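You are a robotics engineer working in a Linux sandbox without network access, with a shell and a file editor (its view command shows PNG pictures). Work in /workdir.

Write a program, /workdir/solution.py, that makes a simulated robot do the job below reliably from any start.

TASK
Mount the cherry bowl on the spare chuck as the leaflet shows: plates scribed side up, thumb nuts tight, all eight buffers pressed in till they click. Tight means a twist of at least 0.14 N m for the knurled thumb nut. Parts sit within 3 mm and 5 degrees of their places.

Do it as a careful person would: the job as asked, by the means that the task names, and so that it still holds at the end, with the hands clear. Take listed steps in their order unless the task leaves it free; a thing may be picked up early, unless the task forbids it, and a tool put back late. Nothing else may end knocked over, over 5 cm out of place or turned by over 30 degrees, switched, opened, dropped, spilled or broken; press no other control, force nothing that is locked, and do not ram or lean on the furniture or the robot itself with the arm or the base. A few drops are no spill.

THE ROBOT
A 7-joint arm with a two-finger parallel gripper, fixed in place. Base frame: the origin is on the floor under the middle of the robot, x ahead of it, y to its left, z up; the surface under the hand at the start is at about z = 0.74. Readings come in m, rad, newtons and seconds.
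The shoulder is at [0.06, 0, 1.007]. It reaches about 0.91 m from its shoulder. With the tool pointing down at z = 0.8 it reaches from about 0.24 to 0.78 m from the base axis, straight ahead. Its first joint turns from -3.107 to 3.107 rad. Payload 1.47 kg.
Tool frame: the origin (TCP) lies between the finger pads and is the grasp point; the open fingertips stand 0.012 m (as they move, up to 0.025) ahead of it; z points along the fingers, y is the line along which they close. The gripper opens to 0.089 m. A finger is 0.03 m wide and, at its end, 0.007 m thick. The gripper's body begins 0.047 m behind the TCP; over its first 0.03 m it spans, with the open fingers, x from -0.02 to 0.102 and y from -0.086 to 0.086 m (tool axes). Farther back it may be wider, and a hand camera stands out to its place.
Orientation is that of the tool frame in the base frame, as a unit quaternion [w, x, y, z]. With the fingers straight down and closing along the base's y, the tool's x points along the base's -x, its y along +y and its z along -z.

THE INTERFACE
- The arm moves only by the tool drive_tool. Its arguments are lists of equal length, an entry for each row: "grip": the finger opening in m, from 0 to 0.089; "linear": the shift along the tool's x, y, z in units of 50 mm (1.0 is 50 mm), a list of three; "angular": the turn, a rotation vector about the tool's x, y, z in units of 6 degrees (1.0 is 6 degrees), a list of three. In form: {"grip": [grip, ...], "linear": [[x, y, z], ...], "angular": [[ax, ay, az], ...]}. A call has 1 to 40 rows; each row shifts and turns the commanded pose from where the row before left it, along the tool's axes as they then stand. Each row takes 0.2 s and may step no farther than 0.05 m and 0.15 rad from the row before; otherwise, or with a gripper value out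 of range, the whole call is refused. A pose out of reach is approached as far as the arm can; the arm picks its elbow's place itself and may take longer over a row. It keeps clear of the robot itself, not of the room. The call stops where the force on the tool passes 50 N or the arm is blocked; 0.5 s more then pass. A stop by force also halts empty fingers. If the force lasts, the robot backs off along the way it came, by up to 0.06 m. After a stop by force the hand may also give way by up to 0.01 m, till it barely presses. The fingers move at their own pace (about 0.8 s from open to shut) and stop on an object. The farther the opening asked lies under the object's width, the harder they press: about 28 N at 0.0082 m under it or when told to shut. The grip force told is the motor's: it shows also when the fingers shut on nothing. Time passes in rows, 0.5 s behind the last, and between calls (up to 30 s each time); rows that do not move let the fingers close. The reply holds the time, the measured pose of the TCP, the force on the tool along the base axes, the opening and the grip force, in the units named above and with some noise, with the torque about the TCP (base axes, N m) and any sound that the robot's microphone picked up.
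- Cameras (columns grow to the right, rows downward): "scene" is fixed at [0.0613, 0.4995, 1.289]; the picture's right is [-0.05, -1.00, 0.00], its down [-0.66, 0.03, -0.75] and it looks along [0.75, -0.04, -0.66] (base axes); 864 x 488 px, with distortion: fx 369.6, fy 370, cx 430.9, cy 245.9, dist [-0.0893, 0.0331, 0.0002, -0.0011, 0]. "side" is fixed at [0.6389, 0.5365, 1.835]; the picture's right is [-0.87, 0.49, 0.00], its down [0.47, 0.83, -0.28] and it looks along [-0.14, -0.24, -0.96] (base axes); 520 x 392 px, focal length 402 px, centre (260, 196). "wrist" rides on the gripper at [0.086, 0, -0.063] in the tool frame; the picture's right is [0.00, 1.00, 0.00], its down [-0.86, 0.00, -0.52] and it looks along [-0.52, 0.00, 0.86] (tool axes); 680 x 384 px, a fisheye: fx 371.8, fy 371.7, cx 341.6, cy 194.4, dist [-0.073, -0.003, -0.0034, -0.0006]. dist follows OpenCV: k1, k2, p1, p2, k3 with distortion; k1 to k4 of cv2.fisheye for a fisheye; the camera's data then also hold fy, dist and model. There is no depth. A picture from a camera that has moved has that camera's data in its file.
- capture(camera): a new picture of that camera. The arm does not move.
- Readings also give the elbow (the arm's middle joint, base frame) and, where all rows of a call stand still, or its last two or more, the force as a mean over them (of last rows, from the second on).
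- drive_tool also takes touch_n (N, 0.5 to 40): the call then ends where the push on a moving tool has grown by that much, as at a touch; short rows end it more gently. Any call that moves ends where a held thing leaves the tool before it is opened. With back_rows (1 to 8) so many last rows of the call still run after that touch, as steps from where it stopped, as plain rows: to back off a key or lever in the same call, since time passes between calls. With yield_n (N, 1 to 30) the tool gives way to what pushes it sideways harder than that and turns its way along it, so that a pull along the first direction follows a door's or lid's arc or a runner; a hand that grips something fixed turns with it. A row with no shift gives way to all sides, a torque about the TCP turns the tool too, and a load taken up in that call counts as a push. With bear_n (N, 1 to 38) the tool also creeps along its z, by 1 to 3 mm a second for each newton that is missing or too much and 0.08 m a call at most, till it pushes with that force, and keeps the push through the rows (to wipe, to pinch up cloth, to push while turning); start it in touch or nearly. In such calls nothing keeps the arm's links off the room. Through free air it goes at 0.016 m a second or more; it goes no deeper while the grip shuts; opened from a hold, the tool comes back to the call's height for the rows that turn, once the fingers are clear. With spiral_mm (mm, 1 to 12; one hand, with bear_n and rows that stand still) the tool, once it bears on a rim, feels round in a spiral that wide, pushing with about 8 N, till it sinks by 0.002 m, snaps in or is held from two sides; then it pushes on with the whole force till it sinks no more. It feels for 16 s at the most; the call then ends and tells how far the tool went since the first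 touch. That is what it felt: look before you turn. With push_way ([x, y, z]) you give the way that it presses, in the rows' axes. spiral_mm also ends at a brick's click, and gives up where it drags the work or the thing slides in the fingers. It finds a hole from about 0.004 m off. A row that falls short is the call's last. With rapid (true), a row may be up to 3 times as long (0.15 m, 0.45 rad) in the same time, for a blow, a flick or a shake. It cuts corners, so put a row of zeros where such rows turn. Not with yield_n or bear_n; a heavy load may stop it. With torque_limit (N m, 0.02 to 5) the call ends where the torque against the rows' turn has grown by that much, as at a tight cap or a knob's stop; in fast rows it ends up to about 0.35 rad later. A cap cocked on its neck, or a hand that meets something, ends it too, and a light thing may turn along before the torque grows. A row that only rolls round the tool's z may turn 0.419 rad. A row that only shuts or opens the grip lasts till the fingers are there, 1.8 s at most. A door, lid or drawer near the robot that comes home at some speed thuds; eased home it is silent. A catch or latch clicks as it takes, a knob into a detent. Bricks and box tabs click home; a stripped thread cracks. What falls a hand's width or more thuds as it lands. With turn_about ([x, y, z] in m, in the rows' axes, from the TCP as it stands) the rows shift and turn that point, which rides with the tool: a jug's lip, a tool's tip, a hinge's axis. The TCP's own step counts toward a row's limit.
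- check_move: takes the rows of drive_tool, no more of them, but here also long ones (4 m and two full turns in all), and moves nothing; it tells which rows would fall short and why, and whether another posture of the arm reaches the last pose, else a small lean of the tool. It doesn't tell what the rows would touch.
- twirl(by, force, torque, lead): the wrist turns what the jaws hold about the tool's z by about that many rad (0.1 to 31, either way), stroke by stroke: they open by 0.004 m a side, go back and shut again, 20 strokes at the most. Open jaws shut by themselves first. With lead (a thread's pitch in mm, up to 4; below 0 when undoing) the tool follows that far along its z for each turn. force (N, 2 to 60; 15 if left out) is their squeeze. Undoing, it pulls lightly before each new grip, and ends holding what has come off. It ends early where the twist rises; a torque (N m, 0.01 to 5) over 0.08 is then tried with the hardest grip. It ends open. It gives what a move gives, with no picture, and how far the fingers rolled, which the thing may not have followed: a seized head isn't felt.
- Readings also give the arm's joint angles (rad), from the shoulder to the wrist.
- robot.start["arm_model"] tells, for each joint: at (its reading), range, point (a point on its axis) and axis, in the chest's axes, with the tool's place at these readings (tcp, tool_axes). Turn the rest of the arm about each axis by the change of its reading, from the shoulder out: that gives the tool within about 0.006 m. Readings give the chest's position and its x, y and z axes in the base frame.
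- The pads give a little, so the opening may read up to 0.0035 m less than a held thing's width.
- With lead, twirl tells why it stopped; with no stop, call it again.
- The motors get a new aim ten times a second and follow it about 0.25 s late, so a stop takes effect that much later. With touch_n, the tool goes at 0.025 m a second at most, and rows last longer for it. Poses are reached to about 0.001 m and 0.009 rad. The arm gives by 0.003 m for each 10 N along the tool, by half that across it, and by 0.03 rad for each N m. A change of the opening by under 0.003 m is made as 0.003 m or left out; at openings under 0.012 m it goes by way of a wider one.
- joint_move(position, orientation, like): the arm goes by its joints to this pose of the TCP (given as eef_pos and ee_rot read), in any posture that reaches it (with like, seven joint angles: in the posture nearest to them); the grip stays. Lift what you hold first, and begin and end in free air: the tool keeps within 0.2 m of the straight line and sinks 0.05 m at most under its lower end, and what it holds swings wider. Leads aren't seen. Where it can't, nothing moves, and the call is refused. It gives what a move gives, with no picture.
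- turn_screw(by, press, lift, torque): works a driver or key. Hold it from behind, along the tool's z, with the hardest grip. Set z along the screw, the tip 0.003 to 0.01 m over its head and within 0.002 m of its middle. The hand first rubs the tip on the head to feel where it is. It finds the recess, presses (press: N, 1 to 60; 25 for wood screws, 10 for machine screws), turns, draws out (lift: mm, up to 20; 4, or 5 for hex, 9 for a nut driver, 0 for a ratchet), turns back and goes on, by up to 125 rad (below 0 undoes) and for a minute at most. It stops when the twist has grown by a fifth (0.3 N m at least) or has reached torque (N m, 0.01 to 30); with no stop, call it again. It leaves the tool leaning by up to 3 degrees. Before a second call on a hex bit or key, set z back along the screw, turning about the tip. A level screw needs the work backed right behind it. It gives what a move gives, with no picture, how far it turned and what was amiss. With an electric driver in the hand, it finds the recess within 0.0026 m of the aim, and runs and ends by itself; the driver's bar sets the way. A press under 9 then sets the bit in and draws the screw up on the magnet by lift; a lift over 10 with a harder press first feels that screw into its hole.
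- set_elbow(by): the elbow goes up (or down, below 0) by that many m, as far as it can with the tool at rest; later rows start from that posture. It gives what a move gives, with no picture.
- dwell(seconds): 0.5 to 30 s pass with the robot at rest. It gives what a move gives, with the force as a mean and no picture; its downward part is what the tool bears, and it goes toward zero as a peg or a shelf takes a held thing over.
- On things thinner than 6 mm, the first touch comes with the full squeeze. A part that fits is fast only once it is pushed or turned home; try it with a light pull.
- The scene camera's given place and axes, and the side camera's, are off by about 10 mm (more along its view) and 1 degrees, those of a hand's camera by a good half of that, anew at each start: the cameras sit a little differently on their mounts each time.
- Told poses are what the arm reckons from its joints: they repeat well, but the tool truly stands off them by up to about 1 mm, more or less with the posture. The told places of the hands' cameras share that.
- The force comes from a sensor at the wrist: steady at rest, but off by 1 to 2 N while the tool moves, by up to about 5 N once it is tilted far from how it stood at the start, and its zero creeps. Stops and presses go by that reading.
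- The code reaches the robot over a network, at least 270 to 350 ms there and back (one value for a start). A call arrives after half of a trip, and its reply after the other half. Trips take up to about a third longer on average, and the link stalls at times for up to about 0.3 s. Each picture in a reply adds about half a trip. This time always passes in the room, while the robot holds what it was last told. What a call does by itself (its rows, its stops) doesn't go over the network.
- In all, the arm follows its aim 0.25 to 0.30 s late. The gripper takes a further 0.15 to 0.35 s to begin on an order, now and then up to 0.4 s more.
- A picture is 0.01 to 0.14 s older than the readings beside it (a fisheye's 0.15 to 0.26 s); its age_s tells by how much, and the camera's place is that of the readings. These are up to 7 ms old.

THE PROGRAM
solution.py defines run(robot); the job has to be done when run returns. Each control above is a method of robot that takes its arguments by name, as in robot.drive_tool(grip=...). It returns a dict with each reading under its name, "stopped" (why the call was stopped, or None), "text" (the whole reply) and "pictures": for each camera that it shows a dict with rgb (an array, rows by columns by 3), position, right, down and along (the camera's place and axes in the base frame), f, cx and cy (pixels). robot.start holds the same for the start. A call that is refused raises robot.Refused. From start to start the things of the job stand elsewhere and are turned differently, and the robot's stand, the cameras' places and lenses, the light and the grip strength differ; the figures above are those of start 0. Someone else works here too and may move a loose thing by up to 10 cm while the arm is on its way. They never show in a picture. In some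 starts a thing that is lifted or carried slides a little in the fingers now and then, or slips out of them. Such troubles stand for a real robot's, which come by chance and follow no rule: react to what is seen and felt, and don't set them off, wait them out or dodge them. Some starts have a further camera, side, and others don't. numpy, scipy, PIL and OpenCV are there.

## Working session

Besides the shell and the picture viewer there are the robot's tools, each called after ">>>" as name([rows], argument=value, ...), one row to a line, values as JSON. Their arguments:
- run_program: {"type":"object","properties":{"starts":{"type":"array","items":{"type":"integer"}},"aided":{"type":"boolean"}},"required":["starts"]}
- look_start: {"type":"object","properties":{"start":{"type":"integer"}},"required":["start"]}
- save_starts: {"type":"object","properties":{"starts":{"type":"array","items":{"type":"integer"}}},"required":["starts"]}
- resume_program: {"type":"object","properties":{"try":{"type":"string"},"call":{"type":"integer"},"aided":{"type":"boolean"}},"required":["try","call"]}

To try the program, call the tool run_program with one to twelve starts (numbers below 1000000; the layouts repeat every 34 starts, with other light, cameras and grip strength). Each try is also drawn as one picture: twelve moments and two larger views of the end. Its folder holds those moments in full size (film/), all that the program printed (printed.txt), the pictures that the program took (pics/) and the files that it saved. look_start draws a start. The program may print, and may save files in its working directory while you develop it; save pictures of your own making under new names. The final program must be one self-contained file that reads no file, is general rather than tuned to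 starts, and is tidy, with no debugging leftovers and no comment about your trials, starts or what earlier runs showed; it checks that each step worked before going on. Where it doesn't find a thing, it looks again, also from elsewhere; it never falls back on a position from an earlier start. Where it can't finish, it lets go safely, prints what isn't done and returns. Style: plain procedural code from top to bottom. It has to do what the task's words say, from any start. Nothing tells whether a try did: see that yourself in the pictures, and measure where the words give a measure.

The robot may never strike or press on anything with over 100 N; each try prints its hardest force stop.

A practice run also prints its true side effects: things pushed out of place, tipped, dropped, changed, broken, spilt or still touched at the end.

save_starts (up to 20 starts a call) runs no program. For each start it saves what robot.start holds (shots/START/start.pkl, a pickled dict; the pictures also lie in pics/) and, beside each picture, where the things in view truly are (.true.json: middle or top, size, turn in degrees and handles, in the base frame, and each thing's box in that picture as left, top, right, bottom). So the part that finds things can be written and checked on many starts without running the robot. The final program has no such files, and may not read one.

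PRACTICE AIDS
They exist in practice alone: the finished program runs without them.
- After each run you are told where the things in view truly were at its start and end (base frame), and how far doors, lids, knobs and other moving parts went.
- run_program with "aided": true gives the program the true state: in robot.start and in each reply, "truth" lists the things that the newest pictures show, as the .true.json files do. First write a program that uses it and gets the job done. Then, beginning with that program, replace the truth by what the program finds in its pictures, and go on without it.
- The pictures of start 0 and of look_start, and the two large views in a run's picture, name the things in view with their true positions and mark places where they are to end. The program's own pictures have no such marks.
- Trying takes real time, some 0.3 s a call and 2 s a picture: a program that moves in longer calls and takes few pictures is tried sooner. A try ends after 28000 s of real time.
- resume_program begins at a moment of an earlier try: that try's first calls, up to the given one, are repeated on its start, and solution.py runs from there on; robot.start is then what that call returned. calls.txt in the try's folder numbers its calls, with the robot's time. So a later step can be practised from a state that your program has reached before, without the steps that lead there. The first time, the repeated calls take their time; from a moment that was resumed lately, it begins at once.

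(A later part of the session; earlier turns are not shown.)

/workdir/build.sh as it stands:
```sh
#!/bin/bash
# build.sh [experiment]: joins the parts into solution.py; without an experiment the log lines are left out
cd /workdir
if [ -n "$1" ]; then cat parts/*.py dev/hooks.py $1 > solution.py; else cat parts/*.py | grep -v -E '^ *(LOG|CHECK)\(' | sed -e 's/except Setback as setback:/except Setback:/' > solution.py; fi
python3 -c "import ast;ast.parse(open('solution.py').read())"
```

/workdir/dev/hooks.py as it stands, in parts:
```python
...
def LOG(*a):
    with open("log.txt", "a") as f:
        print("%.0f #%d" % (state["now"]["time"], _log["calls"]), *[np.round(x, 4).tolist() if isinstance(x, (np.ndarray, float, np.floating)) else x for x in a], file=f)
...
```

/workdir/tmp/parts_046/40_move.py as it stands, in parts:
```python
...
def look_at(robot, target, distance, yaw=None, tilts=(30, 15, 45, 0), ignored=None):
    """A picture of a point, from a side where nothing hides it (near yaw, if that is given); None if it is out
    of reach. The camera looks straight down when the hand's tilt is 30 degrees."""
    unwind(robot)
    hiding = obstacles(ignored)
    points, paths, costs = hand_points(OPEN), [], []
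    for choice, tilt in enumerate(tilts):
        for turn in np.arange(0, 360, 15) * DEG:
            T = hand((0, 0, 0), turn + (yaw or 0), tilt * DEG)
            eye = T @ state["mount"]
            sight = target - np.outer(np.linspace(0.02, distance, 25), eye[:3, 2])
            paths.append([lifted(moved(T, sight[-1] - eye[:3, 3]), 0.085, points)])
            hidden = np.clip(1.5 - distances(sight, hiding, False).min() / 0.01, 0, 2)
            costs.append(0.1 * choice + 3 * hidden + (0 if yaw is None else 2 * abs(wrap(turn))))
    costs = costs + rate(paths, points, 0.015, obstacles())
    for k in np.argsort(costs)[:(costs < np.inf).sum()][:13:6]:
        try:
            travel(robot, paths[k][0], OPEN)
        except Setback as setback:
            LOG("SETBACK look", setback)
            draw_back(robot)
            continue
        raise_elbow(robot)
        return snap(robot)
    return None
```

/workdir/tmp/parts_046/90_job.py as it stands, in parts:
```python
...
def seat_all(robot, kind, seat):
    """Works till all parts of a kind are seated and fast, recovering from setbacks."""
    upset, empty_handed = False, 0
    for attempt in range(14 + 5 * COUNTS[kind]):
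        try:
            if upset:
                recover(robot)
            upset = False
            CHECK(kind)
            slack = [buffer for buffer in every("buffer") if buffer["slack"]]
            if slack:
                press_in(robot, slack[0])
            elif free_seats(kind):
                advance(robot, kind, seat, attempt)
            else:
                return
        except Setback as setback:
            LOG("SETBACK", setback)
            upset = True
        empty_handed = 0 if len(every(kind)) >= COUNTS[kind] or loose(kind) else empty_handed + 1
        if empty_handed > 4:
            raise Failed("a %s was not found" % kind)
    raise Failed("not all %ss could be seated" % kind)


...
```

>>> run_program(starts=[165,166,167,168,169,170,171,172,173,174,175,176])

```text
start 165: the program ran to its end; ended at 2591 s after 711 calls; force stops 0; side effects: none; picture: runs/046_start165/film.png
truly, at the start (base frame, m): quarter plate middle [0.441, 0.131, 0.746], turned 155.0 degrees; quarter plate middle [0.277, 0.494, 0.746], turned -65.0 degrees; quarter plate middle [0.404, 0.612, 0.746], turned 104.0 degrees; quarter plate middle [0.108, 0.554, 0.746], turned 66.0 degrees; padded support plug middle [0.799, 0.103, 0.775], turned 105.0 degrees; upturned cherry bowl middle [0.67, 0.006, 0.769], turned 127.0 degrees; knurled thumb nut middle [0.281, 0.357, 0.747], turned 163.0 degrees; knurled thumb nut middle [0.148, 0.351, 0.747], turned -1.0 degrees; knurled thumb nut middle [0.354, 0.448, 0.747], turned 117.0 degrees; knurled thumb nut middle [0.355, 0.312, 0.747], turned 76.0 degrees; rubber buffer middle [0.615, 0.124, 0.749], turned -102.0 degrees; rubber buffer middle [0.873, 0.155, 0.749], turned 151.0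 degrees; rubber buffer middle [0.692, 0.332, 0.749], turned -125.0 degrees; rubber buffer middle [0.894, 0.243, 0.749], turned 130.0 degrees; rubber buffer middle [0.504, 0.395, 0.749], turned 134.0 degrees; rubber buffer middle [0.59, 0.26, 0.749], turned -121.0 degrees
truly, at the end (base frame, m): quarter plate middle [0.527, 0.332, 0.812], turned 45.0 degrees; quarter plate middle [0.527, 0.258, 0.812], turned -45.0 degrees; quarter plate middle [0.453, 0.258, 0.812], turned -135.0 degrees; quarter plate middle [0.453, 0.332, 0.812], turned 134.0 degrees; padded support plug middle [0.489, 0.295, 0.819], turned 122.0 degrees; upturned cherry bowl middle [0.489, 0.295, 0.847], turned 157.0 degrees; knurled thumb nut middle [0.461, 0.267, 0.825], turned 134.0 degrees; knurled thumb nut middle [0.518, 0.267, 0.825], turned -65.0 degrees; knurled thumb nut middle [0.518, 0.323, 0.825], turned 75.0 degrees; knurled thumb nut middle [0.461, 0.323, 0.825], turned 44.0 degrees; rubber buffer middle [0.518, 0.227, 0.824], turned -65.0 degrees; rubber buffer middle [0.421, 0.325, 0.824], turned -25.0 degrees; rubber buffer middle [0.558, 0.267, 0.824], turned -30.0 degrees; rubber buffer middle [0.559, 0.324, 0.824], turned -35.0 degrees; rubber buffer middle [0.462, 0.364, 0.824], turned 134.0 degrees; rubber buffer middle [0.461, 0.226, 0.824], turned -111.0 degrees
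The bowl is mounted.

start 166: the program ran to its end; ended at 2361 s after 633 calls; force stops 0; side effects: none; picture: runs/046_start166/film.png
truly, at the start (base frame, m): quarter plate middle [0.317, 0.461, 0.746], turned -166.0 degrees; quarter plate middle [0.509, 0.532, 0.746], turned 76.0 degrees; quarter plate middle [0.374, 0.295, 0.746], turned 90.0 degrees; quarter plate middle [0.413, 0.719, 0.746], turned -74.0 degrees; padded support plug middle [0.43, 0.372, 0.775], turned -129.0 degrees; upturned cherry bowl middle [0.661, 0.19, 0.769], turned 44.0 degrees; knurled thumb nut middle [0.226, 0.563, 0.747], turned 26.0 degrees; knurled thumb nut middle [0.195, 0.476, 0.747], turned 37.0 degrees; knurled thumb nut middle [0.326, 0.64, 0.747], turned -36.0 degrees; knurled thumb nut middle [0.387, 0.545, 0.747], turned 134.0 degrees; rubber buffer middle [0.847, 0.367, 0.749], turned 176.0 degrees; rubber buffer middle [0.706, 0.086, 0.749], turned -61.0 degrees; rubber buffer middle [0.603, 0.323, 0.749], turned -164.0 degrees; rubber buffer middle [0.693, 0.43, 0.749], turned -63.0 degrees; rubber buffer middle [0.489, 0.245, 0.749], turned 134.0 degrees; rubber buffer middle [0.652, 0.461, 0.749], turned 143.0 degrees
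truly, at the end (base frame, m): quarter plate middle [0.562, 0.365, 0.812], turned -45.0 degrees; quarter plate middle [0.488, 0.365, 0.812], turned -135.0 degrees; quarter plate middle [0.562, 0.438, 0.812], turned 45.0 degrees; quarter plate middle [0.488, 0.439, 0.812], turned 135.0 degrees; padded support plug middle [0.524, 0.401, 0.819], turned -123.0 degrees; upturned cherry bowl middle [0.524, 0.401, 0.847], turned 60.0 degrees; knurled thumb nut middle [0.553, 0.373, 0.825], turned -24.0 degrees; knurled thumb nut middle [0.553, 0.43, 0.825], turned 8.0 degrees; knurled thumb nut middle [0.497, 0.373, 0.825], turned -58.0 degrees; knurled thumb nut middle [0.497, 0.43, 0.825], turned 128.0 degrees; rubber buffer middle [0.594, 0.373, 0.824], turned -102.0 degrees; rubber buffer middle [0.554, 0.47, 0.824], turned 160.0 degrees; rubber buffer middle [0.497, 0.47, 0.824], turned 107.0 degrees; rubber buffer middle [0.457, 0.373, 0.824], turned -152.0 degrees; rubber buffer middle [0.553, 0.333, 0.824], turned -70.0 degrees; rubber buffer middle [0.457, 0.43, 0.824], turned 141.0 degrees
The bowl is mounted.

start 167: the program ran to its end; ended at 2278 s after 608 calls; force stops 0; side effects: none; picture: runs/046_start167/film.png
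truly, at the start (base frame, m): quarter plate middle [0.273, 0.127, 0.746], turned 18.0 degrees; quarter plate middle [0.562, 0.118, 0.746], turned 90.0 degrees; quarter plate middle [0.475, 0.464, 0.746], turned 105.0 degrees; quarter plate middle [0.408, 0.306, 0.746], turned -169.0 degrees; padded support plug middle [0.307, -0.023, 0.775], turned -19.0 degrees; upturned cherry bowl middle [0.424, -0.295, 0.769], turned 86.0 degrees; knurled thumb nut middle [0.485, 0.318, 0.747], turned -112.0 degrees; knurled thumb nut middle [0.44, 0.127, 0.747], turned -35.0 degrees; knurled thumb nut middle [0.401, 0.064, 0.747], turned 137.0 degrees; knurled thumb nut middle [0.512, 0.245, 0.747], turned 74.0 degrees; rubber buffer middle [0.406, -0.033, 0.749], turned -107.0 degrees; rubber buffer middle [0.302, -0.196, 0.749], turned 166.0 degrees; rubber buffer middle [0.46, -0.078, 0.749], turned -105.0 degrees; rubber buffer middle [0.412, -0.136, 0.749], turned -4.0 degrees; rubber buffer middle [0.631, 0.009, 0.749], turned 179.0 degrees; rubber buffer middle [0.439, -0.182, 0.749], turned -125.0 degrees
truly, at the end (base frame, m): quarter plate middle [0.505, 0.065, 0.812], turned 91.0 degrees; quarter plate middle [0.453, 0.013, 0.812], turned -180.0 degrees; quarter plate middle [0.557, 0.013, 0.812], turned 0.0 degrees; quarter plate middle [0.505, -0.039, 0.812], turned -90.0 degrees; padded support plug middle [0.504, 0.013, 0.819], turned -22.0 degrees; upturned cherry bowl middle [0.504, 0.013, 0.847], turned 130.0 degrees; knurled thumb nut middle [0.505, -0.027, 0.825], turned -170.0 degrees; knurled thumb nut middle [0.505, 0.053, 0.825], turned -68.0 degrees; knurled thumb nut middle [0.465, 0.013, 0.825], turned 128.0 degrees; knurled thumb nut middle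 [0.545, 0.013, 0.825], turned 29.0 degrees; rubber buffer middle [0.573, 0.041, 0.824], turned 71.0 degrees; rubber buffer middle [0.437, 0.041, 0.824], turned 159.0 degrees; rubber buffer middle [0.477, -0.055, 0.824], turned -111.0 degrees; rubber buffer middle [0.477, 0.081, 0.824], turned 104.0 degrees; rubber buffer middle [0.533, 0.082, 0.824], turned 70.0 degrees; rubber buffer middle [0.437, -0.015, 0.824], turned -140.0 degrees
The bowl is mounted.

start 168: the program ran to its end; ended at 2368 s after 648 calls; force stops 0; side effects: none; picture: runs/046_start168/film.png
truly, at the start (base frame, m): quarter plate middle [0.391, 0.265, 0.746], turned -61.0 degrees; quarter plate middle [0.385, 0.487, 0.746], turned -154.0 degrees; quarter plate middle [0.189, 0.386, 0.746], turned 95.0 degrees; quarter plate middle [0.277, 0.58, 0.746], turned -42.0 degrees; padded support plug middle [0.764, 0.141, 0.775], turned 180.0 degrees; upturned cherry bowl middle [0.628, 0.101, 0.769], turned -45.0 degrees; knurled thumb nut middle [0.312, 0.331, 0.747], turned 163.0 degrees; knurled thumb nut middle [0.109, 0.543, 0.747], turned 112.0 degrees; knurled thumb nut middle [0.213, 0.68, 0.747], turned 173.0 degrees; knurled thumb nut middle [0.407, 0.624, 0.747], turned 43.0 degrees; rubber buffer middle [0.546, 0.53, 0.749], turned 111.0 degrees; rubber buffer middle [0.49, 0.241, 0.749], turned 123.0 degrees; rubber buffer middle [0.848, 0.195, 0.749], turned 15.0 degrees; rubber buffer middle [0.649, -0.012, 0.749], turned 87.0 degrees; rubber buffer middle [0.427, 0.191, 0.749], turned 60.0 degrees; rubber buffer middle [0.472, 0.139, 0.749], turned 161.0 degrees
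truly, at the end (base frame, m): quarter plate middle [0.526, 0.403, 0.812], turned 44.0 degrees; quarter plate middle [0.453, 0.329, 0.812], turned -135.0 degrees; quarter plate middle [0.453, 0.403, 0.812], turned 135.0 degrees; quarter plate middle [0.527, 0.33, 0.812], turned -46.0 degrees; padded support plug middle [0.489, 0.365, 0.819], turned -156.0 degrees; upturned cherry bowl middle [0.489, 0.366, 0.847], turned -11.0 degrees; knurled thumb nut middle [0.461, 0.338, 0.825], turned 142.0 degrees; knurled thumb nut middle [0.518, 0.394, 0.825], turned 48.0 degrees; knurled thumb nut middle [0.518, 0.338, 0.825], turned 114.0 degrees; knurled thumb nut middle [0.461, 0.394, 0.825], turned 22.0 degrees; rubber buffer middle [0.461, 0.435, 0.824], turned 109.0 degrees; rubber buffer middle [0.519, 0.434, 0.824], turned -172.0 degrees; rubber buffer middle [0.558, 0.338, 0.824], turned -18.0 degrees; rubber buffer middle [0.558, 0.393, 0.824], turned -45.0 degrees; rubber buffer middle [0.421, 0.338, 0.824], turned -175.0 degrees; rubber buffer middle [0.518, 0.298, 0.824], turned -53.0 degrees
The bowl is mounted.

start 169: the program ran to its end; ended at 2125 s after 553 calls; force stops 0; side effects: none; picture: runs/046_start169/film.png
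truly, at the start (base frame, m): quarter plate middle [0.359, 0.355, 0.746], turned -120.0 degrees; quarter plate middle [0.559, 0.494, 0.746], turned 63.0 degrees; quarter plate middle [0.424, 0.194, 0.746], turned -121.0 degrees; quarter plate middle [0.472, 0.642, 0.746], turned 157.0 degrees; padded support plug middle [0.497, 0.09, 0.775], turned -85.0 degrees; upturned cherry bowl middle [0.696, 0.039, 0.769], turned 16.0 degrees; knurled thumb nut middle [0.361, 0.517, 0.747], turned 120.0 degrees; knurled thumb nut middle [0.257, 0.502, 0.747], turned 41.0 degrees; knurled thumb nut middle [0.372, 0.453, 0.747], turned 120.0 degrees; knurled thumb nut middle [0.377, 0.723, 0.747], turned 129.0 degrees; rubber buffer middle [0.607, 0.246, 0.749], turned -100.0 degrees; rubber buffer middle [0.555, 0.116, 0.749], turned 126.0 degrees; rubber buffer middle [0.787, 0.297, 0.749], turned 152.0 degrees; rubber buffer middle [0.556, 0.226, 0.749], turned -51.0 degrees; rubber buffer middle [0.672, 0.213, 0.749], turned -89.0 degrees; rubber buffer middle [0.627, 0.159, 0.749], turned -130.0 degrees
truly, at the end (base frame, m): quarter plate middle [0.562, 0.367, 0.812], turned 45.0 degrees; quarter plate middle [0.488, 0.294, 0.812], turned -135.0 degrees; quarter plate middle [0.488, 0.367, 0.812], turned 135.0 degrees; quarter plate middle [0.562, 0.294, 0.812], turned -45.0 degrees; padded support plug middle [0.524, 0.33, 0.819], turned -39.0 degrees; upturned cherry bowl middle [0.524, 0.33, 0.847], turned 47.0 degrees; knurled thumb nut middle [0.553, 0.359, 0.825], turned 73.0 degrees; knurled thumb nut middle [0.497, 0.302, 0.825], turned 6.0 degrees; knurled thumb nut middle [0.497, 0.359, 0.825], turned 98.0 degrees; knurled thumb nut middle [0.553,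 0.302, 0.825], turned -1.0 degrees; rubber buffer middle [0.497, 0.399, 0.824], turned 106.0 degrees; rubber buffer middle [0.457, 0.359, 0.824], turned 150.0 degrees; rubber buffer middle [0.593, 0.303, 0.824], turned -46.0 degrees; rubber buffer middle [0.553, 0.399, 0.824], turned 146.0 degrees; rubber buffer middle [0.593, 0.359, 0.824], turned 161.0 degrees; rubber buffer middle [0.497, 0.262, 0.824], turned -106.0 degrees
The bowl is mounted.

start 170: the program ran to its end; ended at 2499 s after 700 calls; force stops 0; side effects: none; picture: runs/046_start170/film.png
truly, at the start (base frame, m): quarter plate middle [0.446, 0.365, 0.746], turned -171.0 degrees; quarter plate middle [0.621, 0.415, 0.746], turned 91.0 degrees; quarter plate middle [0.382, 0.524, 0.746], turned 170.0 degrees; quarter plate middle [0.616, 0.629, 0.746], turned -44.0 degrees; padded support plug middle [0.429, 0.058, 0.775], turned 59.0 degrees; upturned cherry bowl middle [0.442, -0.078, 0.769], turned -168.0 degrees; knurled thumb nut middle [0.493, 0.478, 0.747], turned 128.0 degrees; knurled thumb nut middle [0.725, 0.403, 0.747], turned 126.0 degrees; knurled thumb nut middle [0.498, 0.524, 0.747], turned 138.0 degrees; knurled thumb nut middle [0.522, 0.594, 0.747], turned -38.0 degrees; rubber buffer middle [0.494, 0.097, 0.749], turned -119.0 degrees; rubber buffer middle [0.642, 0.176, 0.749], turned -118.0 degrees; rubber buffer middle [0.626, 0.124, 0.749], turned -9.0 degrees; rubber buffer middle [0.662, 0.026, 0.749], turned -27.0 degrees; rubber buffer middle [0.428, 0.131, 0.749], turned -111.0 degrees; rubber buffer middle [0.586, -0.203, 0.749], turned -140.0 degrees
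truly, at the end (base frame, m): quarter plate middle [0.505, 0.161, 0.812], turned -91.0 degrees; quarter plate middle [0.453, 0.213, 0.812], turned 180.0 degrees; quarter plate middle [0.557, 0.212, 0.812], turned 0.0 degrees; quarter plate middle [0.505, 0.265, 0.812], turned 90.0 degrees; padded support plug middle [0.504, 0.213, 0.819], turned 74.0 degrees; upturned cherry bowl middle [0.504, 0.212, 0.847], turned -131.0 degrees; knurled thumb nut middle [0.505, 0.253, 0.825], turned 106.0 degrees; knurled thumb nut middle [0.465, 0.213, 0.825], turned -144.0 degrees; knurled thumb nut middle [0.545, 0.213, 0.825], turned 101.0 degrees; knurled thumb nut middle [0.505, 0.173, 0.825], turned -100.0 degrees; rubber buffer middle [0.534, 0.144, 0.824], turned -69.0 degrees; rubber buffer middle [0.477, 0.281, 0.824], turned 118.0 degrees; rubber buffer middle [0.573, 0.241, 0.824], turned -66.0 degrees; rubber buffer middle [0.534, 0.281, 0.824], turned 91.0 degrees; rubber buffer middle [0.437, 0.241, 0.824], turned 160.0 degrees; rubber buffer middle [0.573, 0.184, 0.824], turned -30.0 degrees
The bowl is mounted.

start 171: the program ran to its end; ended at 2317 s after 641 calls; force stops 0; side effects: none; picture: runs/046_start171/film.png
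truly, at the start (base frame, m): quarter plate middle [0.379, 0.17, 0.746], turned -9.0 degrees; quarter plate middle [0.58, 0.145, 0.746], turned -175.0 degrees; quarter plate middle [0.507, 0.46, 0.746], turned -92.0 degrees; quarter plate middle [0.73, 0.325, 0.746], turned 170.0 degrees; padded support plug middle [0.724, -0.316, 0.775], turned -43.0 degrees; upturned cherry bowl middle [0.341, -0.035, 0.769], turned 171.0 degrees; knurled thumb nut middle [0.422, 0.339, 0.747], turned 127.0 degrees; knurled thumb nut middle [0.498, 0.313, 0.747], turned 140.0 degrees; knurled thumb nut middle [0.371, 0.344, 0.747], turned 100.0 degrees; knurled thumb nut middle [0.305, 0.133, 0.747], turned -131.0 degrees; rubber buffer middle [0.455, 0.134, 0.749], turned 150.0 degrees; rubber buffer middle [0.378, -0.225, 0.749], turned 152.0 degrees; rubber buffer middle [0.657, -0.014, 0.749], turned -69.0 degrees; rubber buffer middle [0.531, -0.413, 0.749], turned -33.0 degrees; rubber buffer middle [0.474, -0.147, 0.749], turned 166.0 degrees; rubber buffer middle [0.428, -0.296, 0.749], turned 69.0 degrees
truly, at the end (base frame, m): quarter plate middle [0.557, 0.012, 0.812], turned 0.0 degrees; quarter plate middle [0.453, 0.012, 0.812], turned -180.0 degrees; quarter plate middle [0.505, -0.039, 0.812], turned -90.0 degrees; quarter plate middle [0.505, 0.065, 0.812], turned 90.0 degrees; padded support plug middle [0.504, 0.012, 0.819], turned -36.0 degrees; upturned cherry bowl middle [0.504, 0.013, 0.847], turned -174.0 degrees; knurled thumb nut middle [0.505, -0.027, 0.825], turned 159.0 degrees; knurled thumb nut middle [0.505, 0.052, 0.825], turned 106.0 degrees; knurled thumb nut middle [0.545, 0.012, 0.825], turned 41.0 degrees; knurled thumb nut middle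 [0.465, 0.012, 0.825], turned -153.0 degrees; rubber buffer middle [0.477, 0.081, 0.824], turned 120.0 degrees; rubber buffer middle [0.574, 0.041, 0.824], turned 41.0 degrees; rubber buffer middle [0.534, 0.081, 0.824], turned 49.0 degrees; rubber buffer middle [0.436, 0.04, 0.824], turned 159.0 degrees; rubber buffer middle [0.533, -0.056, 0.824], turned -71.0 degrees; rubber buffer middle [0.476, -0.055, 0.824], turned -120.0 degrees
The bowl is mounted.

start 172: the program ran to its end; ended at 2094 s after 556 calls; force stops 0; side effects: none; picture: runs/046_start172/film.png
truly, at the start (base frame, m): quarter plate middle [0.337, -0.105, 0.746], turned 100.0 degrees; quarter plate middle [0.436, 0.04, 0.746], turned -46.0 degrees; quarter plate middle [0.744, 0.268, 0.746], turned 18.0 degrees; quarter plate middle [0.502, 0.256, 0.746], turned 91.0 degrees; padded support plug middle [0.509, -0.248, 0.775], turned -96.0 degrees; upturned cherry bowl middle [0.409, -0.326, 0.769], turned -5.0 degrees; knurled thumb nut middle [0.32, 0.198, 0.747], turned -173.0 degrees; knurled thumb nut middle [0.548, 0.057, 0.747], turned -173.0 degrees; knurled thumb nut middle [0.376, 0.288, 0.747], turned 143.0 degrees; knurled thumb nut middle [0.472, 0.341, 0.747], turned 157.0 degrees; rubber buffer middle [0.587, -0.14, 0.749], turned -140.0 degrees; rubber buffer middle [0.527, -0.193, 0.749], turned -80.0 degrees; rubber buffer middle [0.347, -0.431, 0.749], turned -99.0 degrees; rubber buffer middle [0.406, -0.19, 0.749], turned 25.0 degrees; rubber buffer middle [0.587, 0.144, 0.749], turned 110.0 degrees; rubber buffer middle [0.646, -0.184, 0.749], turned 25.0 degrees
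truly, at the end (base frame, m): quarter plate middle [0.557, -0.088, 0.812], turned 0.0 degrees; quarter plate middle [0.505, -0.139, 0.812], turned -90.0 degrees; quarter plate middle [0.505, -0.035, 0.812], turned 91.0 degrees; quarter plate middle [0.452, -0.087, 0.812], turned 179.0 degrees; padded support plug middle [0.504, -0.087, 0.819], turned -66.0 degrees; upturned cherry bowl middle [0.503, -0.087, 0.847], turned 40.0 degrees; knurled thumb nut middle [0.465, -0.087, 0.825], turned 135.0 degrees; knurled thumb nut middle [0.505, -0.047, 0.825], turned 158.0 degrees; knurled thumb nut middle [0.545, -0.087, 0.825], turned 94.0 degrees; knurled thumb nut middle [0.505, -0.127, 0.825], turned 86.0 degrees; rubber buffer middle [0.534, -0.018, 0.824], turned 62.0 degrees; rubber buffer middle [0.437, -0.059, 0.824], turned 161.0 degrees; rubber buffer middle [0.477, -0.155, 0.824], turned -120.0 degrees; rubber buffer middle [0.534, -0.156, 0.824], turned -65.0 degrees; rubber buffer middle [0.573, -0.059, 0.824], turned 16.0 degrees; rubber buffer middle [0.574, -0.116, 0.824], turned -20.0 degrees
The bowl is mounted.

start 173: the program ran to its end; ended at 2214 s after 611 calls; force stops 0; side effects: none; picture: runs/046_start173/film.png
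truly, at the start (base frame, m): quarter plate middle [0.421, 0.135, 0.746], turned 102.0 degrees; quarter plate middle [0.36, 0.588, 0.746], turned 74.0 degrees; quarter plate middle [0.305, 0.266, 0.746], turned 60.0 degrees; quarter plate middle [0.565, 0.611, 0.746], turned -128.0 degrees; padded support plug middle [0.695, -0.091, 0.775], turned -14.0 degrees; upturned cherry bowl middle [0.374, -0.008, 0.769], turned -95.0 degrees; knurled thumb nut middle [0.533, 0.388, 0.747], turned 49.0 degrees; knurled thumb nut middle [0.349, 0.485, 0.747], turned 12.0 degrees; knurled thumb nut middle [0.297, 0.681, 0.747], turned -102.0 degrees; knurled thumb nut middle [0.58, 0.353, 0.747], turned 44.0 degrees; rubber buffer middle [0.57, 0.193, 0.749], turned 138.0 degrees; rubber buffer middle [0.331, -0.123, 0.749], turned -118.0 degrees; rubber buffer middle [0.317, 0.162, 0.749], turned 92.0 degrees; rubber buffer middle [0.508, -0.078, 0.749], turned -59.0 degrees; rubber buffer middle [0.418, 0.374, 0.749], turned 109.0 degrees; rubber buffer middle [0.632, -0.087, 0.749], turned 109.0 degrees
truly, at the end (base frame, m): quarter plate middle [0.455, 0.315, 0.812], turned 90.0 degrees; quarter plate middle [0.403, 0.263, 0.812], turned -180.0 degrees; quarter plate middle [0.507, 0.263, 0.812], turned 1.0 degrees; quarter plate middle [0.455, 0.211, 0.812], turned -88.0 degrees; padded support plug middle [0.454, 0.263, 0.819], turned 16.0 degrees; upturned cherry bowl middle [0.454, 0.262, 0.847], turned -64.0 degrees; knurled thumb nut middle [0.415, 0.263, 0.825], turned 31.0 degrees; knurled thumb nut middle [0.455, 0.303, 0.825], turned -24.0 degrees; knurled thumb nut middle [0.455, 0.223, 0.825], turned -151.0 degrees; knurled thumb nut middle [0.495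, 0.263, 0.825], turned 24.0 degrees; rubber buffer middle [0.387, 0.234, 0.824], turned 177.0 degrees; rubber buffer middle [0.483, 0.331, 0.824], turned 74.0 degrees; rubber buffer middle [0.427, 0.194, 0.824], turned -105.0 degrees; rubber buffer middle [0.523, 0.291, 0.824], turned 7.0 degrees; rubber buffer middle [0.427, 0.331, 0.824], turned 95.0 degrees; rubber buffer middle [0.484, 0.195, 0.824], turned -62.0 degrees
The bowl is mounted.

start 174: the program ran to its end; ended at 2234 s after 612 calls; force stops 0; side effects: none; picture: runs/046_start174/film.png
truly, at the start (base frame, m): quarter plate middle [0.458, 0.324, 0.746], turned 94.0 degrees; quarter plate middle [0.615, 0.332, 0.746], turned -103.0 degrees; quarter plate middle [0.477, 0.613, 0.746], turned -93.0 degrees; quarter plate middle [0.635, 0.43, 0.746], turned 94.0 degrees; padded support plug middle [0.352, 0.307, 0.775], turned -94.0 degrees; upturned cherry bowl middle [0.452, -0.062, 0.769], turned -51.0 degrees; knurled thumb nut middle [0.404, 0.404, 0.747], turned -179.0 degrees; knurled thumb nut middle [0.445, 0.444, 0.747], turned 109.0 degrees; knurled thumb nut middle [0.511, 0.422, 0.747], turned 106.0 degrees; knurled thumb nut middle [0.715, 0.519, 0.747], turned 30.0 degrees; rubber buffer middle [0.602, 0.217, 0.75], turned 42.0 degrees; rubber buffer middle [0.543, -0.186, 0.749], turned 165.0 degrees; rubber buffer middle [0.378, 0.148, 0.749], turned -180.0 degrees; rubber buffer middle [0.665, 0.063, 0.749], turned -155.0 degrees; rubber buffer middle [0.427, 0.13, 0.749], turned -55.0 degrees; rubber buffer middle [0.677, 0.155, 0.749], turned 2.0 degrees
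truly, at the end (base frame, m): quarter plate middle [0.607, 0.163, 0.812], turned 0.0 degrees; quarter plate middle [0.555, 0.111, 0.812], turned -90.0 degrees; quarter plate middle [0.503, 0.162, 0.812], turned 180.0 degrees; quarter plate middle [0.555, 0.215, 0.812], turned 91.0 degrees; padded support plug middle [0.554, 0.163, 0.819], turned -139.0 degrees; upturned cherry bowl middle [0.554, 0.162, 0.847], turned -20.0 degrees; knurled thumb nut middle [0.515, 0.163, 0.825], turned 147.0 degrees; knurled thumb nut middle [0.595, 0.163, 0.825], turned 73.0 degrees; knurled thumb nut middle [0.555, 0.203, 0.825], turned 51.0 degrees; knurled thumb nut middle [0.555, 0.123, 0.825], turned -96.0 degrees; rubber buffer middle [0.623, 0.191, 0.824], turned -92.0 degrees; rubber buffer middle [0.624, 0.135, 0.824], turned -71.0 degrees; rubber buffer middle [0.487, 0.134, 0.824], turned -32.0 degrees; rubber buffer middle [0.487, 0.191, 0.824], turned 160.0 degrees; rubber buffer middle [0.527, 0.231, 0.824], turned 110.0 degrees; rubber buffer middle [0.527, 0.095, 0.824], turned -119.0 degrees
The bowl is mounted.

start 175: the program ran to its end; ended at 2177 s after 573 calls; force stops 0; side effects: none; picture: runs/046_start175/film.png
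truly, at the start (base frame, m): quarter plate middle [0.431, 0.343, 0.746], turned 113.0 degrees; quarter plate middle [0.341, -0.083, 0.746], turned 103.0 degrees; quarter plate middle [0.32, 0.164, 0.746], turned 143.0 degrees; quarter plate middle [0.518, 0.13, 0.746], turned 4.0 degrees; padded support plug middle [0.448, 0.061, 0.775], turned 151.0 degrees; upturned cherry bowl middle [0.449, -0.415, 0.769], turned 49.0 degrees; knurled thumb nut middle [0.612, 0.206, 0.747], turned 129.0 degrees; knurled thumb nut middle [0.581, 0.304, 0.747], turned -140.0 degrees; knurled thumb nut middle [0.504, 0.033, 0.747], turned 59.0 degrees; knurled thumb nut middle [0.532, 0.252, 0.747], turned 166.0 degrees; rubber buffer middle [0.606, -0.461, 0.749], turned -72.0 degrees; rubber buffer middle [0.602, -0.171, 0.749], turned -90.0 degrees; rubber buffer middle [0.654, -0.037, 0.749], turned 67.0 degrees; rubber buffer middle [0.487, -0.208, 0.749], turned 126.0 degrees; rubber buffer middle [0.599, -0.023, 0.749], turned 102.0 degrees; rubber buffer middle [0.719, -0.287, 0.749], turned 1.0 degrees
truly, at the end (base frame, m): quarter plate middle [0.505, -0.035, 0.812], turned 88.0 degrees; quarter plate middle [0.557, -0.087, 0.812], turned 0.0 degrees; quarter plate middle [0.453, -0.087, 0.812], turned 180.0 degrees; quarter plate middle [0.505, -0.14, 0.812], turned -90.0 degrees; padded support plug middle [0.504, -0.087, 0.819], turned 136.0 degrees; upturned cherry bowl middle [0.504, -0.087, 0.847], turned 94.0 degrees; knurled thumb nut middle [0.545, -0.087, 0.825], turned 93.0 degrees; knurled thumb nut middle [0.505, -0.127, 0.825], turned 166.0 degrees; knurled thumb nut middle [0.505, -0.047, 0.825], turned 33.0 degrees; knurled thumb nut middle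 [0.465, -0.087, 0.825], turned 119.0 degrees; rubber buffer middle [0.437, -0.059, 0.824], turned 138.0 degrees; rubber buffer middle [0.533, -0.156, 0.824], turned -60.0 degrees; rubber buffer middle [0.534, -0.02, 0.824], turned 60.0 degrees; rubber buffer middle [0.477, -0.156, 0.824], turned -117.0 degrees; rubber buffer middle [0.573, -0.059, 0.824], turned 25.0 degrees; rubber buffer middle [0.573, -0.115, 0.824], turned -17.0 degrees
The bowl is mounted.

start 176: the program ran to its end; ended at 2310 s after 607 calls; force stops 0; side effects: none; picture: runs/046_start176/film.png
truly, at the start (base frame, m): quarter plate middle [0.4, 0.223, 0.746], turned 85.0 degrees; quarter plate middle [0.581, 0.15, 0.746], turned 83.0 degrees; quarter plate middle [0.346, -0.046, 0.746], turned -29.0 degrees; quarter plate middle [0.487, 0.375, 0.746], turned 148.0 degrees; padded support plug middle [0.52, 0.075, 0.775], turned -96.0 degrees; upturned cherry bowl middle [0.405, -0.37, 0.769], turned 79.0 degrees; knurled thumb nut middle [0.579, 0.051, 0.747], turned -12.0 degrees; knurled thumb nut middle [0.587, 0.257, 0.747], turned -134.0 degrees; knurled thumb nut middle [0.626, -0.038, 0.747], turned -167.0 degrees; knurled thumb nut middle [0.297, 0.286, 0.747], turned 21.0 degrees; rubber buffer middle [0.379, -0.146, 0.749], turned 176.0 degrees; rubber buffer middle [0.405, -0.219, 0.749], turned -24.0 degrees; rubber buffer middle [0.522, -0.177, 0.749], turned -142.0 degrees; rubber buffer middle [0.463, -0.239, 0.749], turned 163.0 degrees; rubber buffer middle [0.635, -0.106, 0.749], turned -172.0 degrees; rubber buffer middle [0.467, -0.121, 0.749], turned -21.0 degrees
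truly, at the end (base frame, m): quarter plate middle [0.505, -0.089, 0.812], turned -89.0 degrees; quarter plate middle [0.453, -0.038, 0.812], turned -180.0 degrees; quarter plate middle [0.557, -0.037, 0.812], turned 0.0 degrees; quarter plate middle [0.505, 0.015, 0.812], turned 90.0 degrees; padded support plug middle [0.504, -0.038, 0.819], turned -94.0 degrees; upturned cherry bowl middle [0.504, -0.037, 0.847], turned 124.0 degrees; knurled thumb nut middle [0.505, 0.003, 0.825], turned -22.0 degrees; knurled thumb nut middle [0.465, -0.037, 0.825], turned -168.0 degrees; knurled thumb nut middle [0.545, -0.037, 0.825], turned -126.0 degrees; knurled thumb nut middle [0.505, -0.077, 0.825], turned -50.0 degrees; rubber buffer middle [0.476, 0.031, 0.824], turned 109.0 degrees; rubber buffer middle [0.436, -0.009, 0.824], turned 169.0 degrees; rubber buffer middle [0.437, -0.066, 0.824], turned -166.0 degrees; rubber buffer middle [0.573, -0.066, 0.824], turned -45.0 degrees; rubber buffer middle [0.573, -0.009, 0.824], turned 19.0 degrees; rubber buffer middle [0.533, -0.105, 0.824], turned -86.0 degrees
The bowl is mounted.
```

```bash
cd /workdir; ls runs/046_start165 runs/046_start165/film; ls runs/046_start165/pics | wc -l; ls runs/046_start165/pics | tail -6; head -5 runs/046_start165/calls.txt; cat runs/046_start165/printed.txt; cut -d' ' -f4- runs/046_start*/calls.txt | sed 's/[0-9.]\+//g' | sort | uniq -c | sort -rn | head
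```

```text
runs/046_start165:
calls.txt
film
film.png
pics
printed.txt
solution.py

runs/046_start165/film:
00_0s.png
01_49s.png
02_101s.png
03_168s.png
04_294s.png
05_462s.png
06_770s.png
07_1052s.png
08_1466s.png
09_1723s.png
10_2121s.png
11_2591s.png
308
759_wrist.json
759_wrist.png
761_wrist.json
761_wrist.png
775_wrist.json
775_wrist.png
1 7.8 s drive_tool
2 8.2 s capture
3 13.6 s drive_tool
4 14.0 s capture
5 20.0 s drive_tool
The bowl is mounted.
   5627 drive_tool
   1493 capture
    189 joint_move
    144 twirl
```

View /workdir/runs/046_start165/film.png

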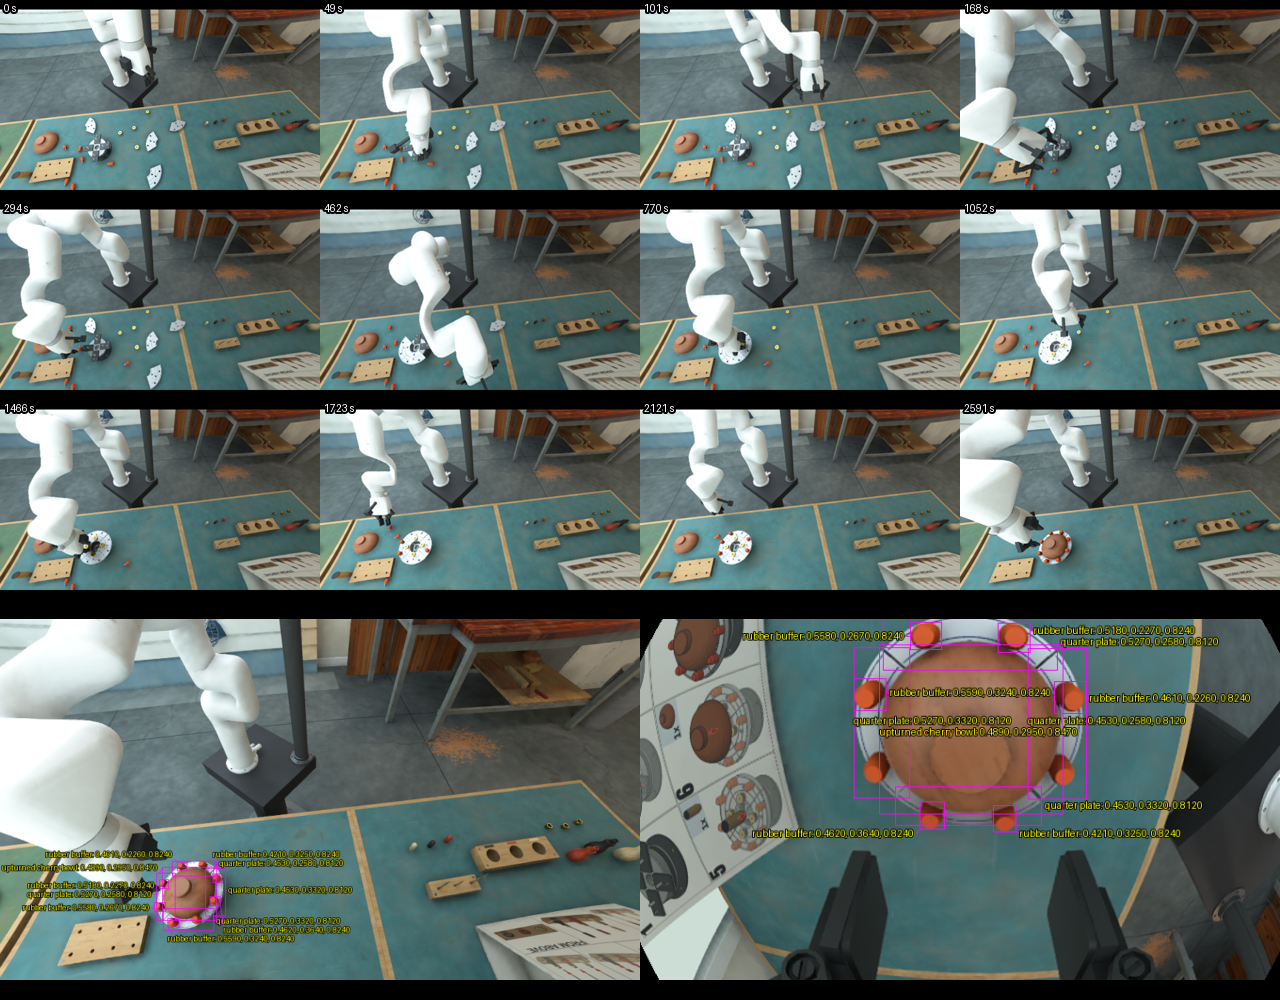

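```bash
cd /workdir && cat > dev/ends.py <<'E'
import sys,glob,cv2,numpy as np,json
run=sys.argv[1]; A=[];B=[]
for d in sorted(glob.glob(f'/workdir/runs/{run}_start*')):
    f=cv2.imread(d+'/film.png'); im=cv2.resize(f[620:980,700:1220],(390,270)); cv2.putText(im,d[-3:],(5,22),0,0.7,(0,255,255),2); A.append(im)
    P=sorted(glob.glob(d+'/pics/*_wrist.png'),key=lambda p:int(p.split('/')[-1].split('_')[0]))
    best=None
    for p in P[-14:]:
        x=cv2.imread(p).astype(np.float32)+6; b,g,r=cv2.split(x)
        brass=((np.log(b/g)<-0.6)&(np.log(r/g)<0.45)&(g>90)).sum()
        if best is None or brass>best[0]: best=(brass,p)
    im=cv2.resize(cv2.imread(best[1])[:,90:590],(390,300)); cv2.putText(im,d[-3:],(5,22),0,0.7,(0,255,255),2); B.append(im)
for L,n in((A,'a'),(B,'b')):
    while len(L)%4: L.append(0*L[0])
    cv2.imwrite(f'/workdir/tmp/end_{n}.png',np.vstack([np.hstack(L[i:i+4]) for i in range(0,len(L),4)]))
E
python3 dev/ends.py 046
```

```text
(no output)
```

View /workdir/tmp/end_a.png

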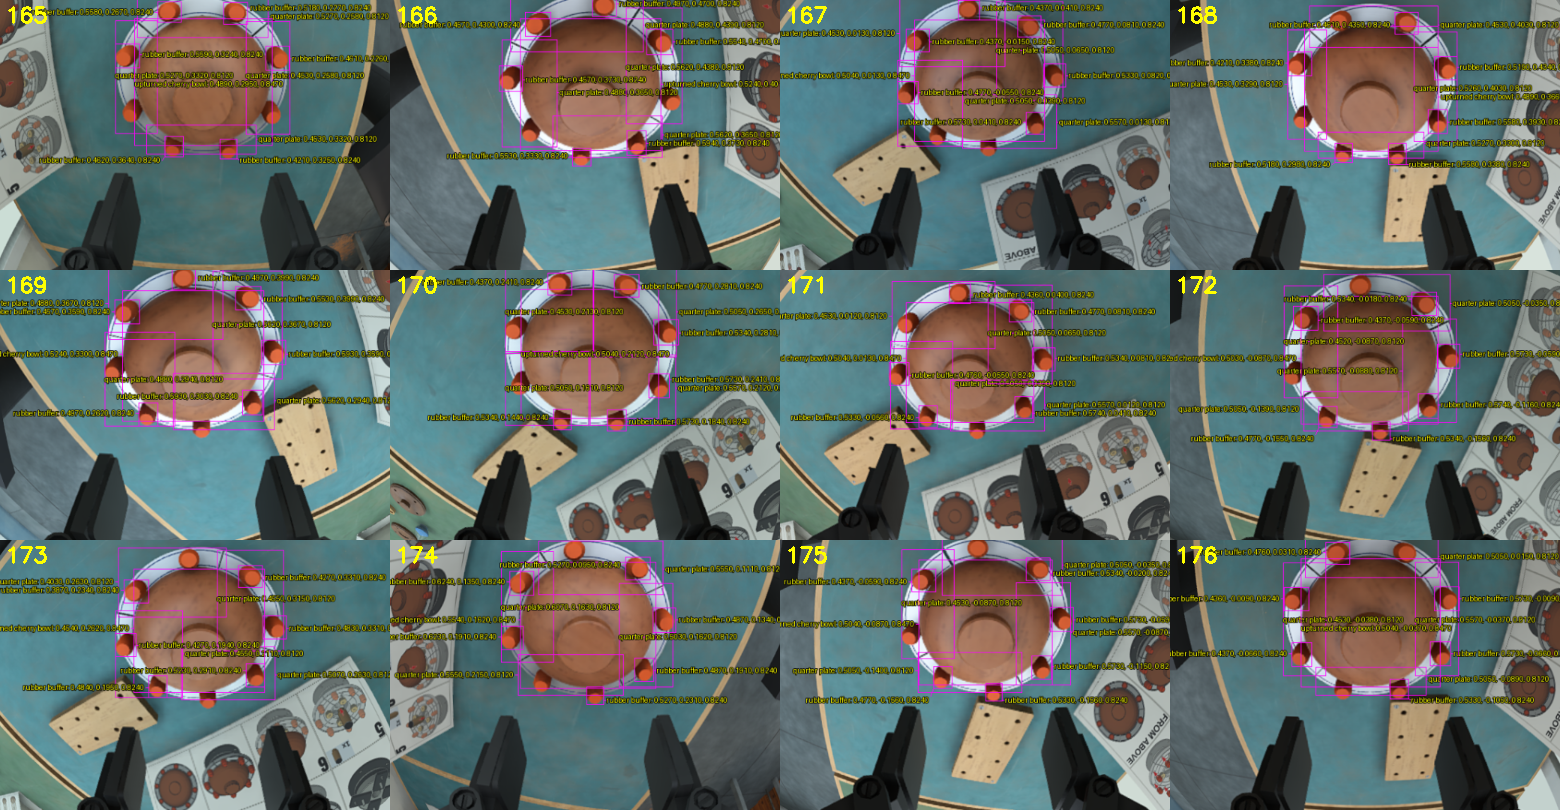

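View /workdir/tmp/end_b.png

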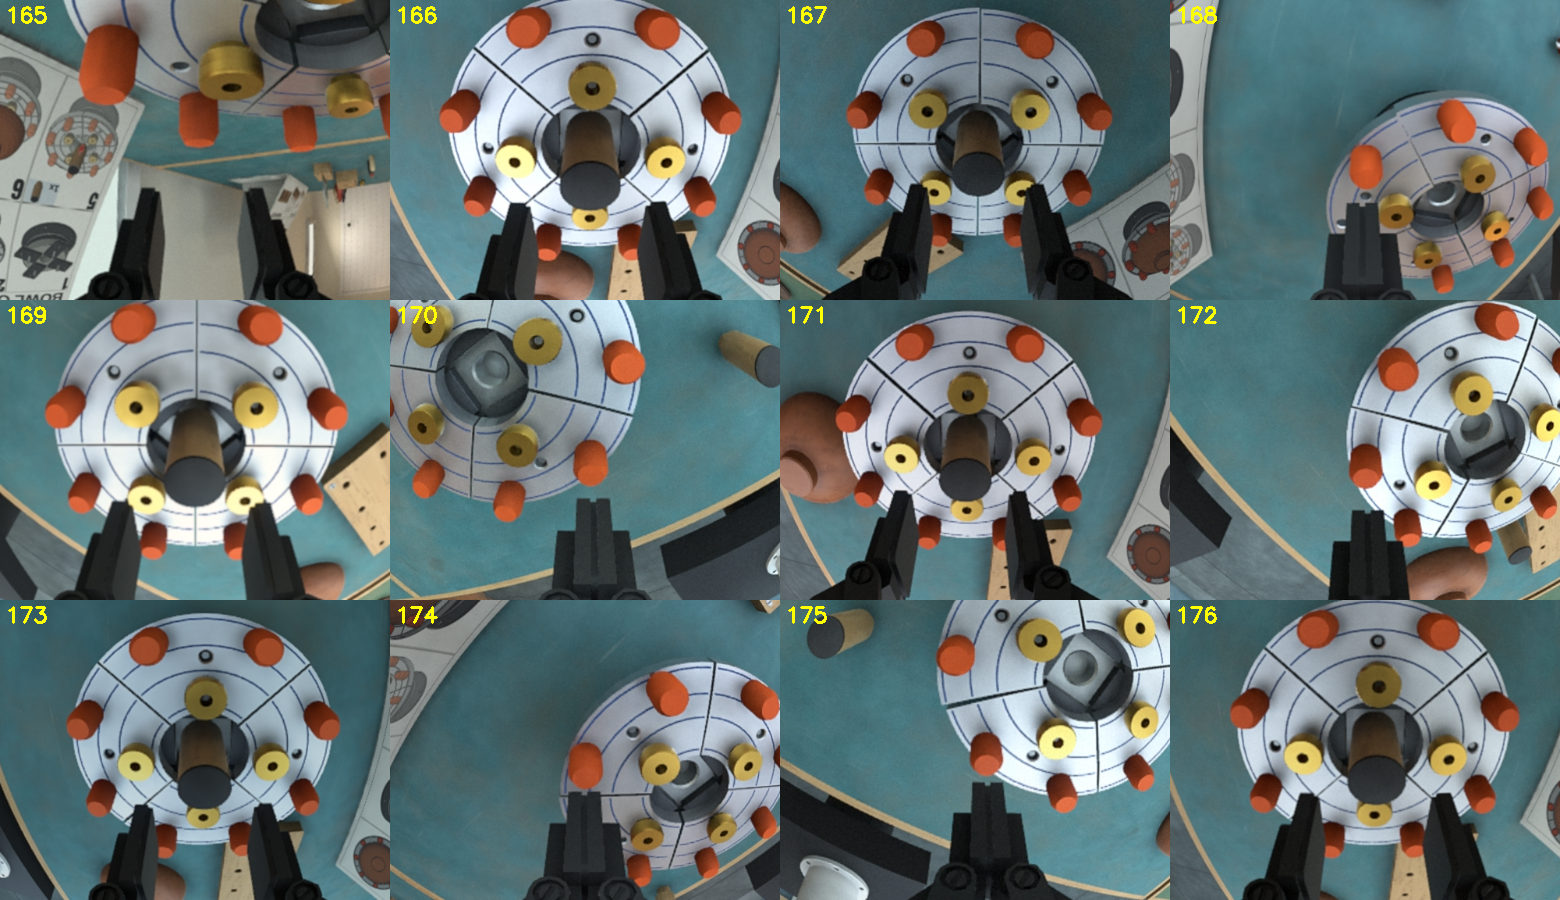

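```bash
cd /workdir && python3 - <<'E'
def rep(p,*pairs):
    s=open(p).read()
    for a,b in pairs:
        assert s.count(a)==1,(p,a)
        s=s.replace(a,b)
    open(p,'w').write(s)
rep('parts/90_job.py',('''            LOG("SETBACK", setback)
''','''            LOG("SETBACK", setback)
            print("Setback: %s." % setback)
'''))
rep('parts/40_move.py',('''            LOG("SETBACK look", setback)
''','''            LOG("SETBACK look", setback)
            print("Setback: %s." % setback)
'''))
rep('build.sh',(" | sed -e 's/except Setback as setback:/except Setback:/'",""))
E
./build.sh && diff solution.py tmp/final_046.py; cp solution.py tmp/final_047.py
```

```text
712,713c712
<         except Setback as setback:
<             print("Setback: %s." % setback)
---
>         except Setback:
1834,1835c1833
<         except Setback as setback:
<             print("Setback: %s." % setback)
---
>         except Setback:
```

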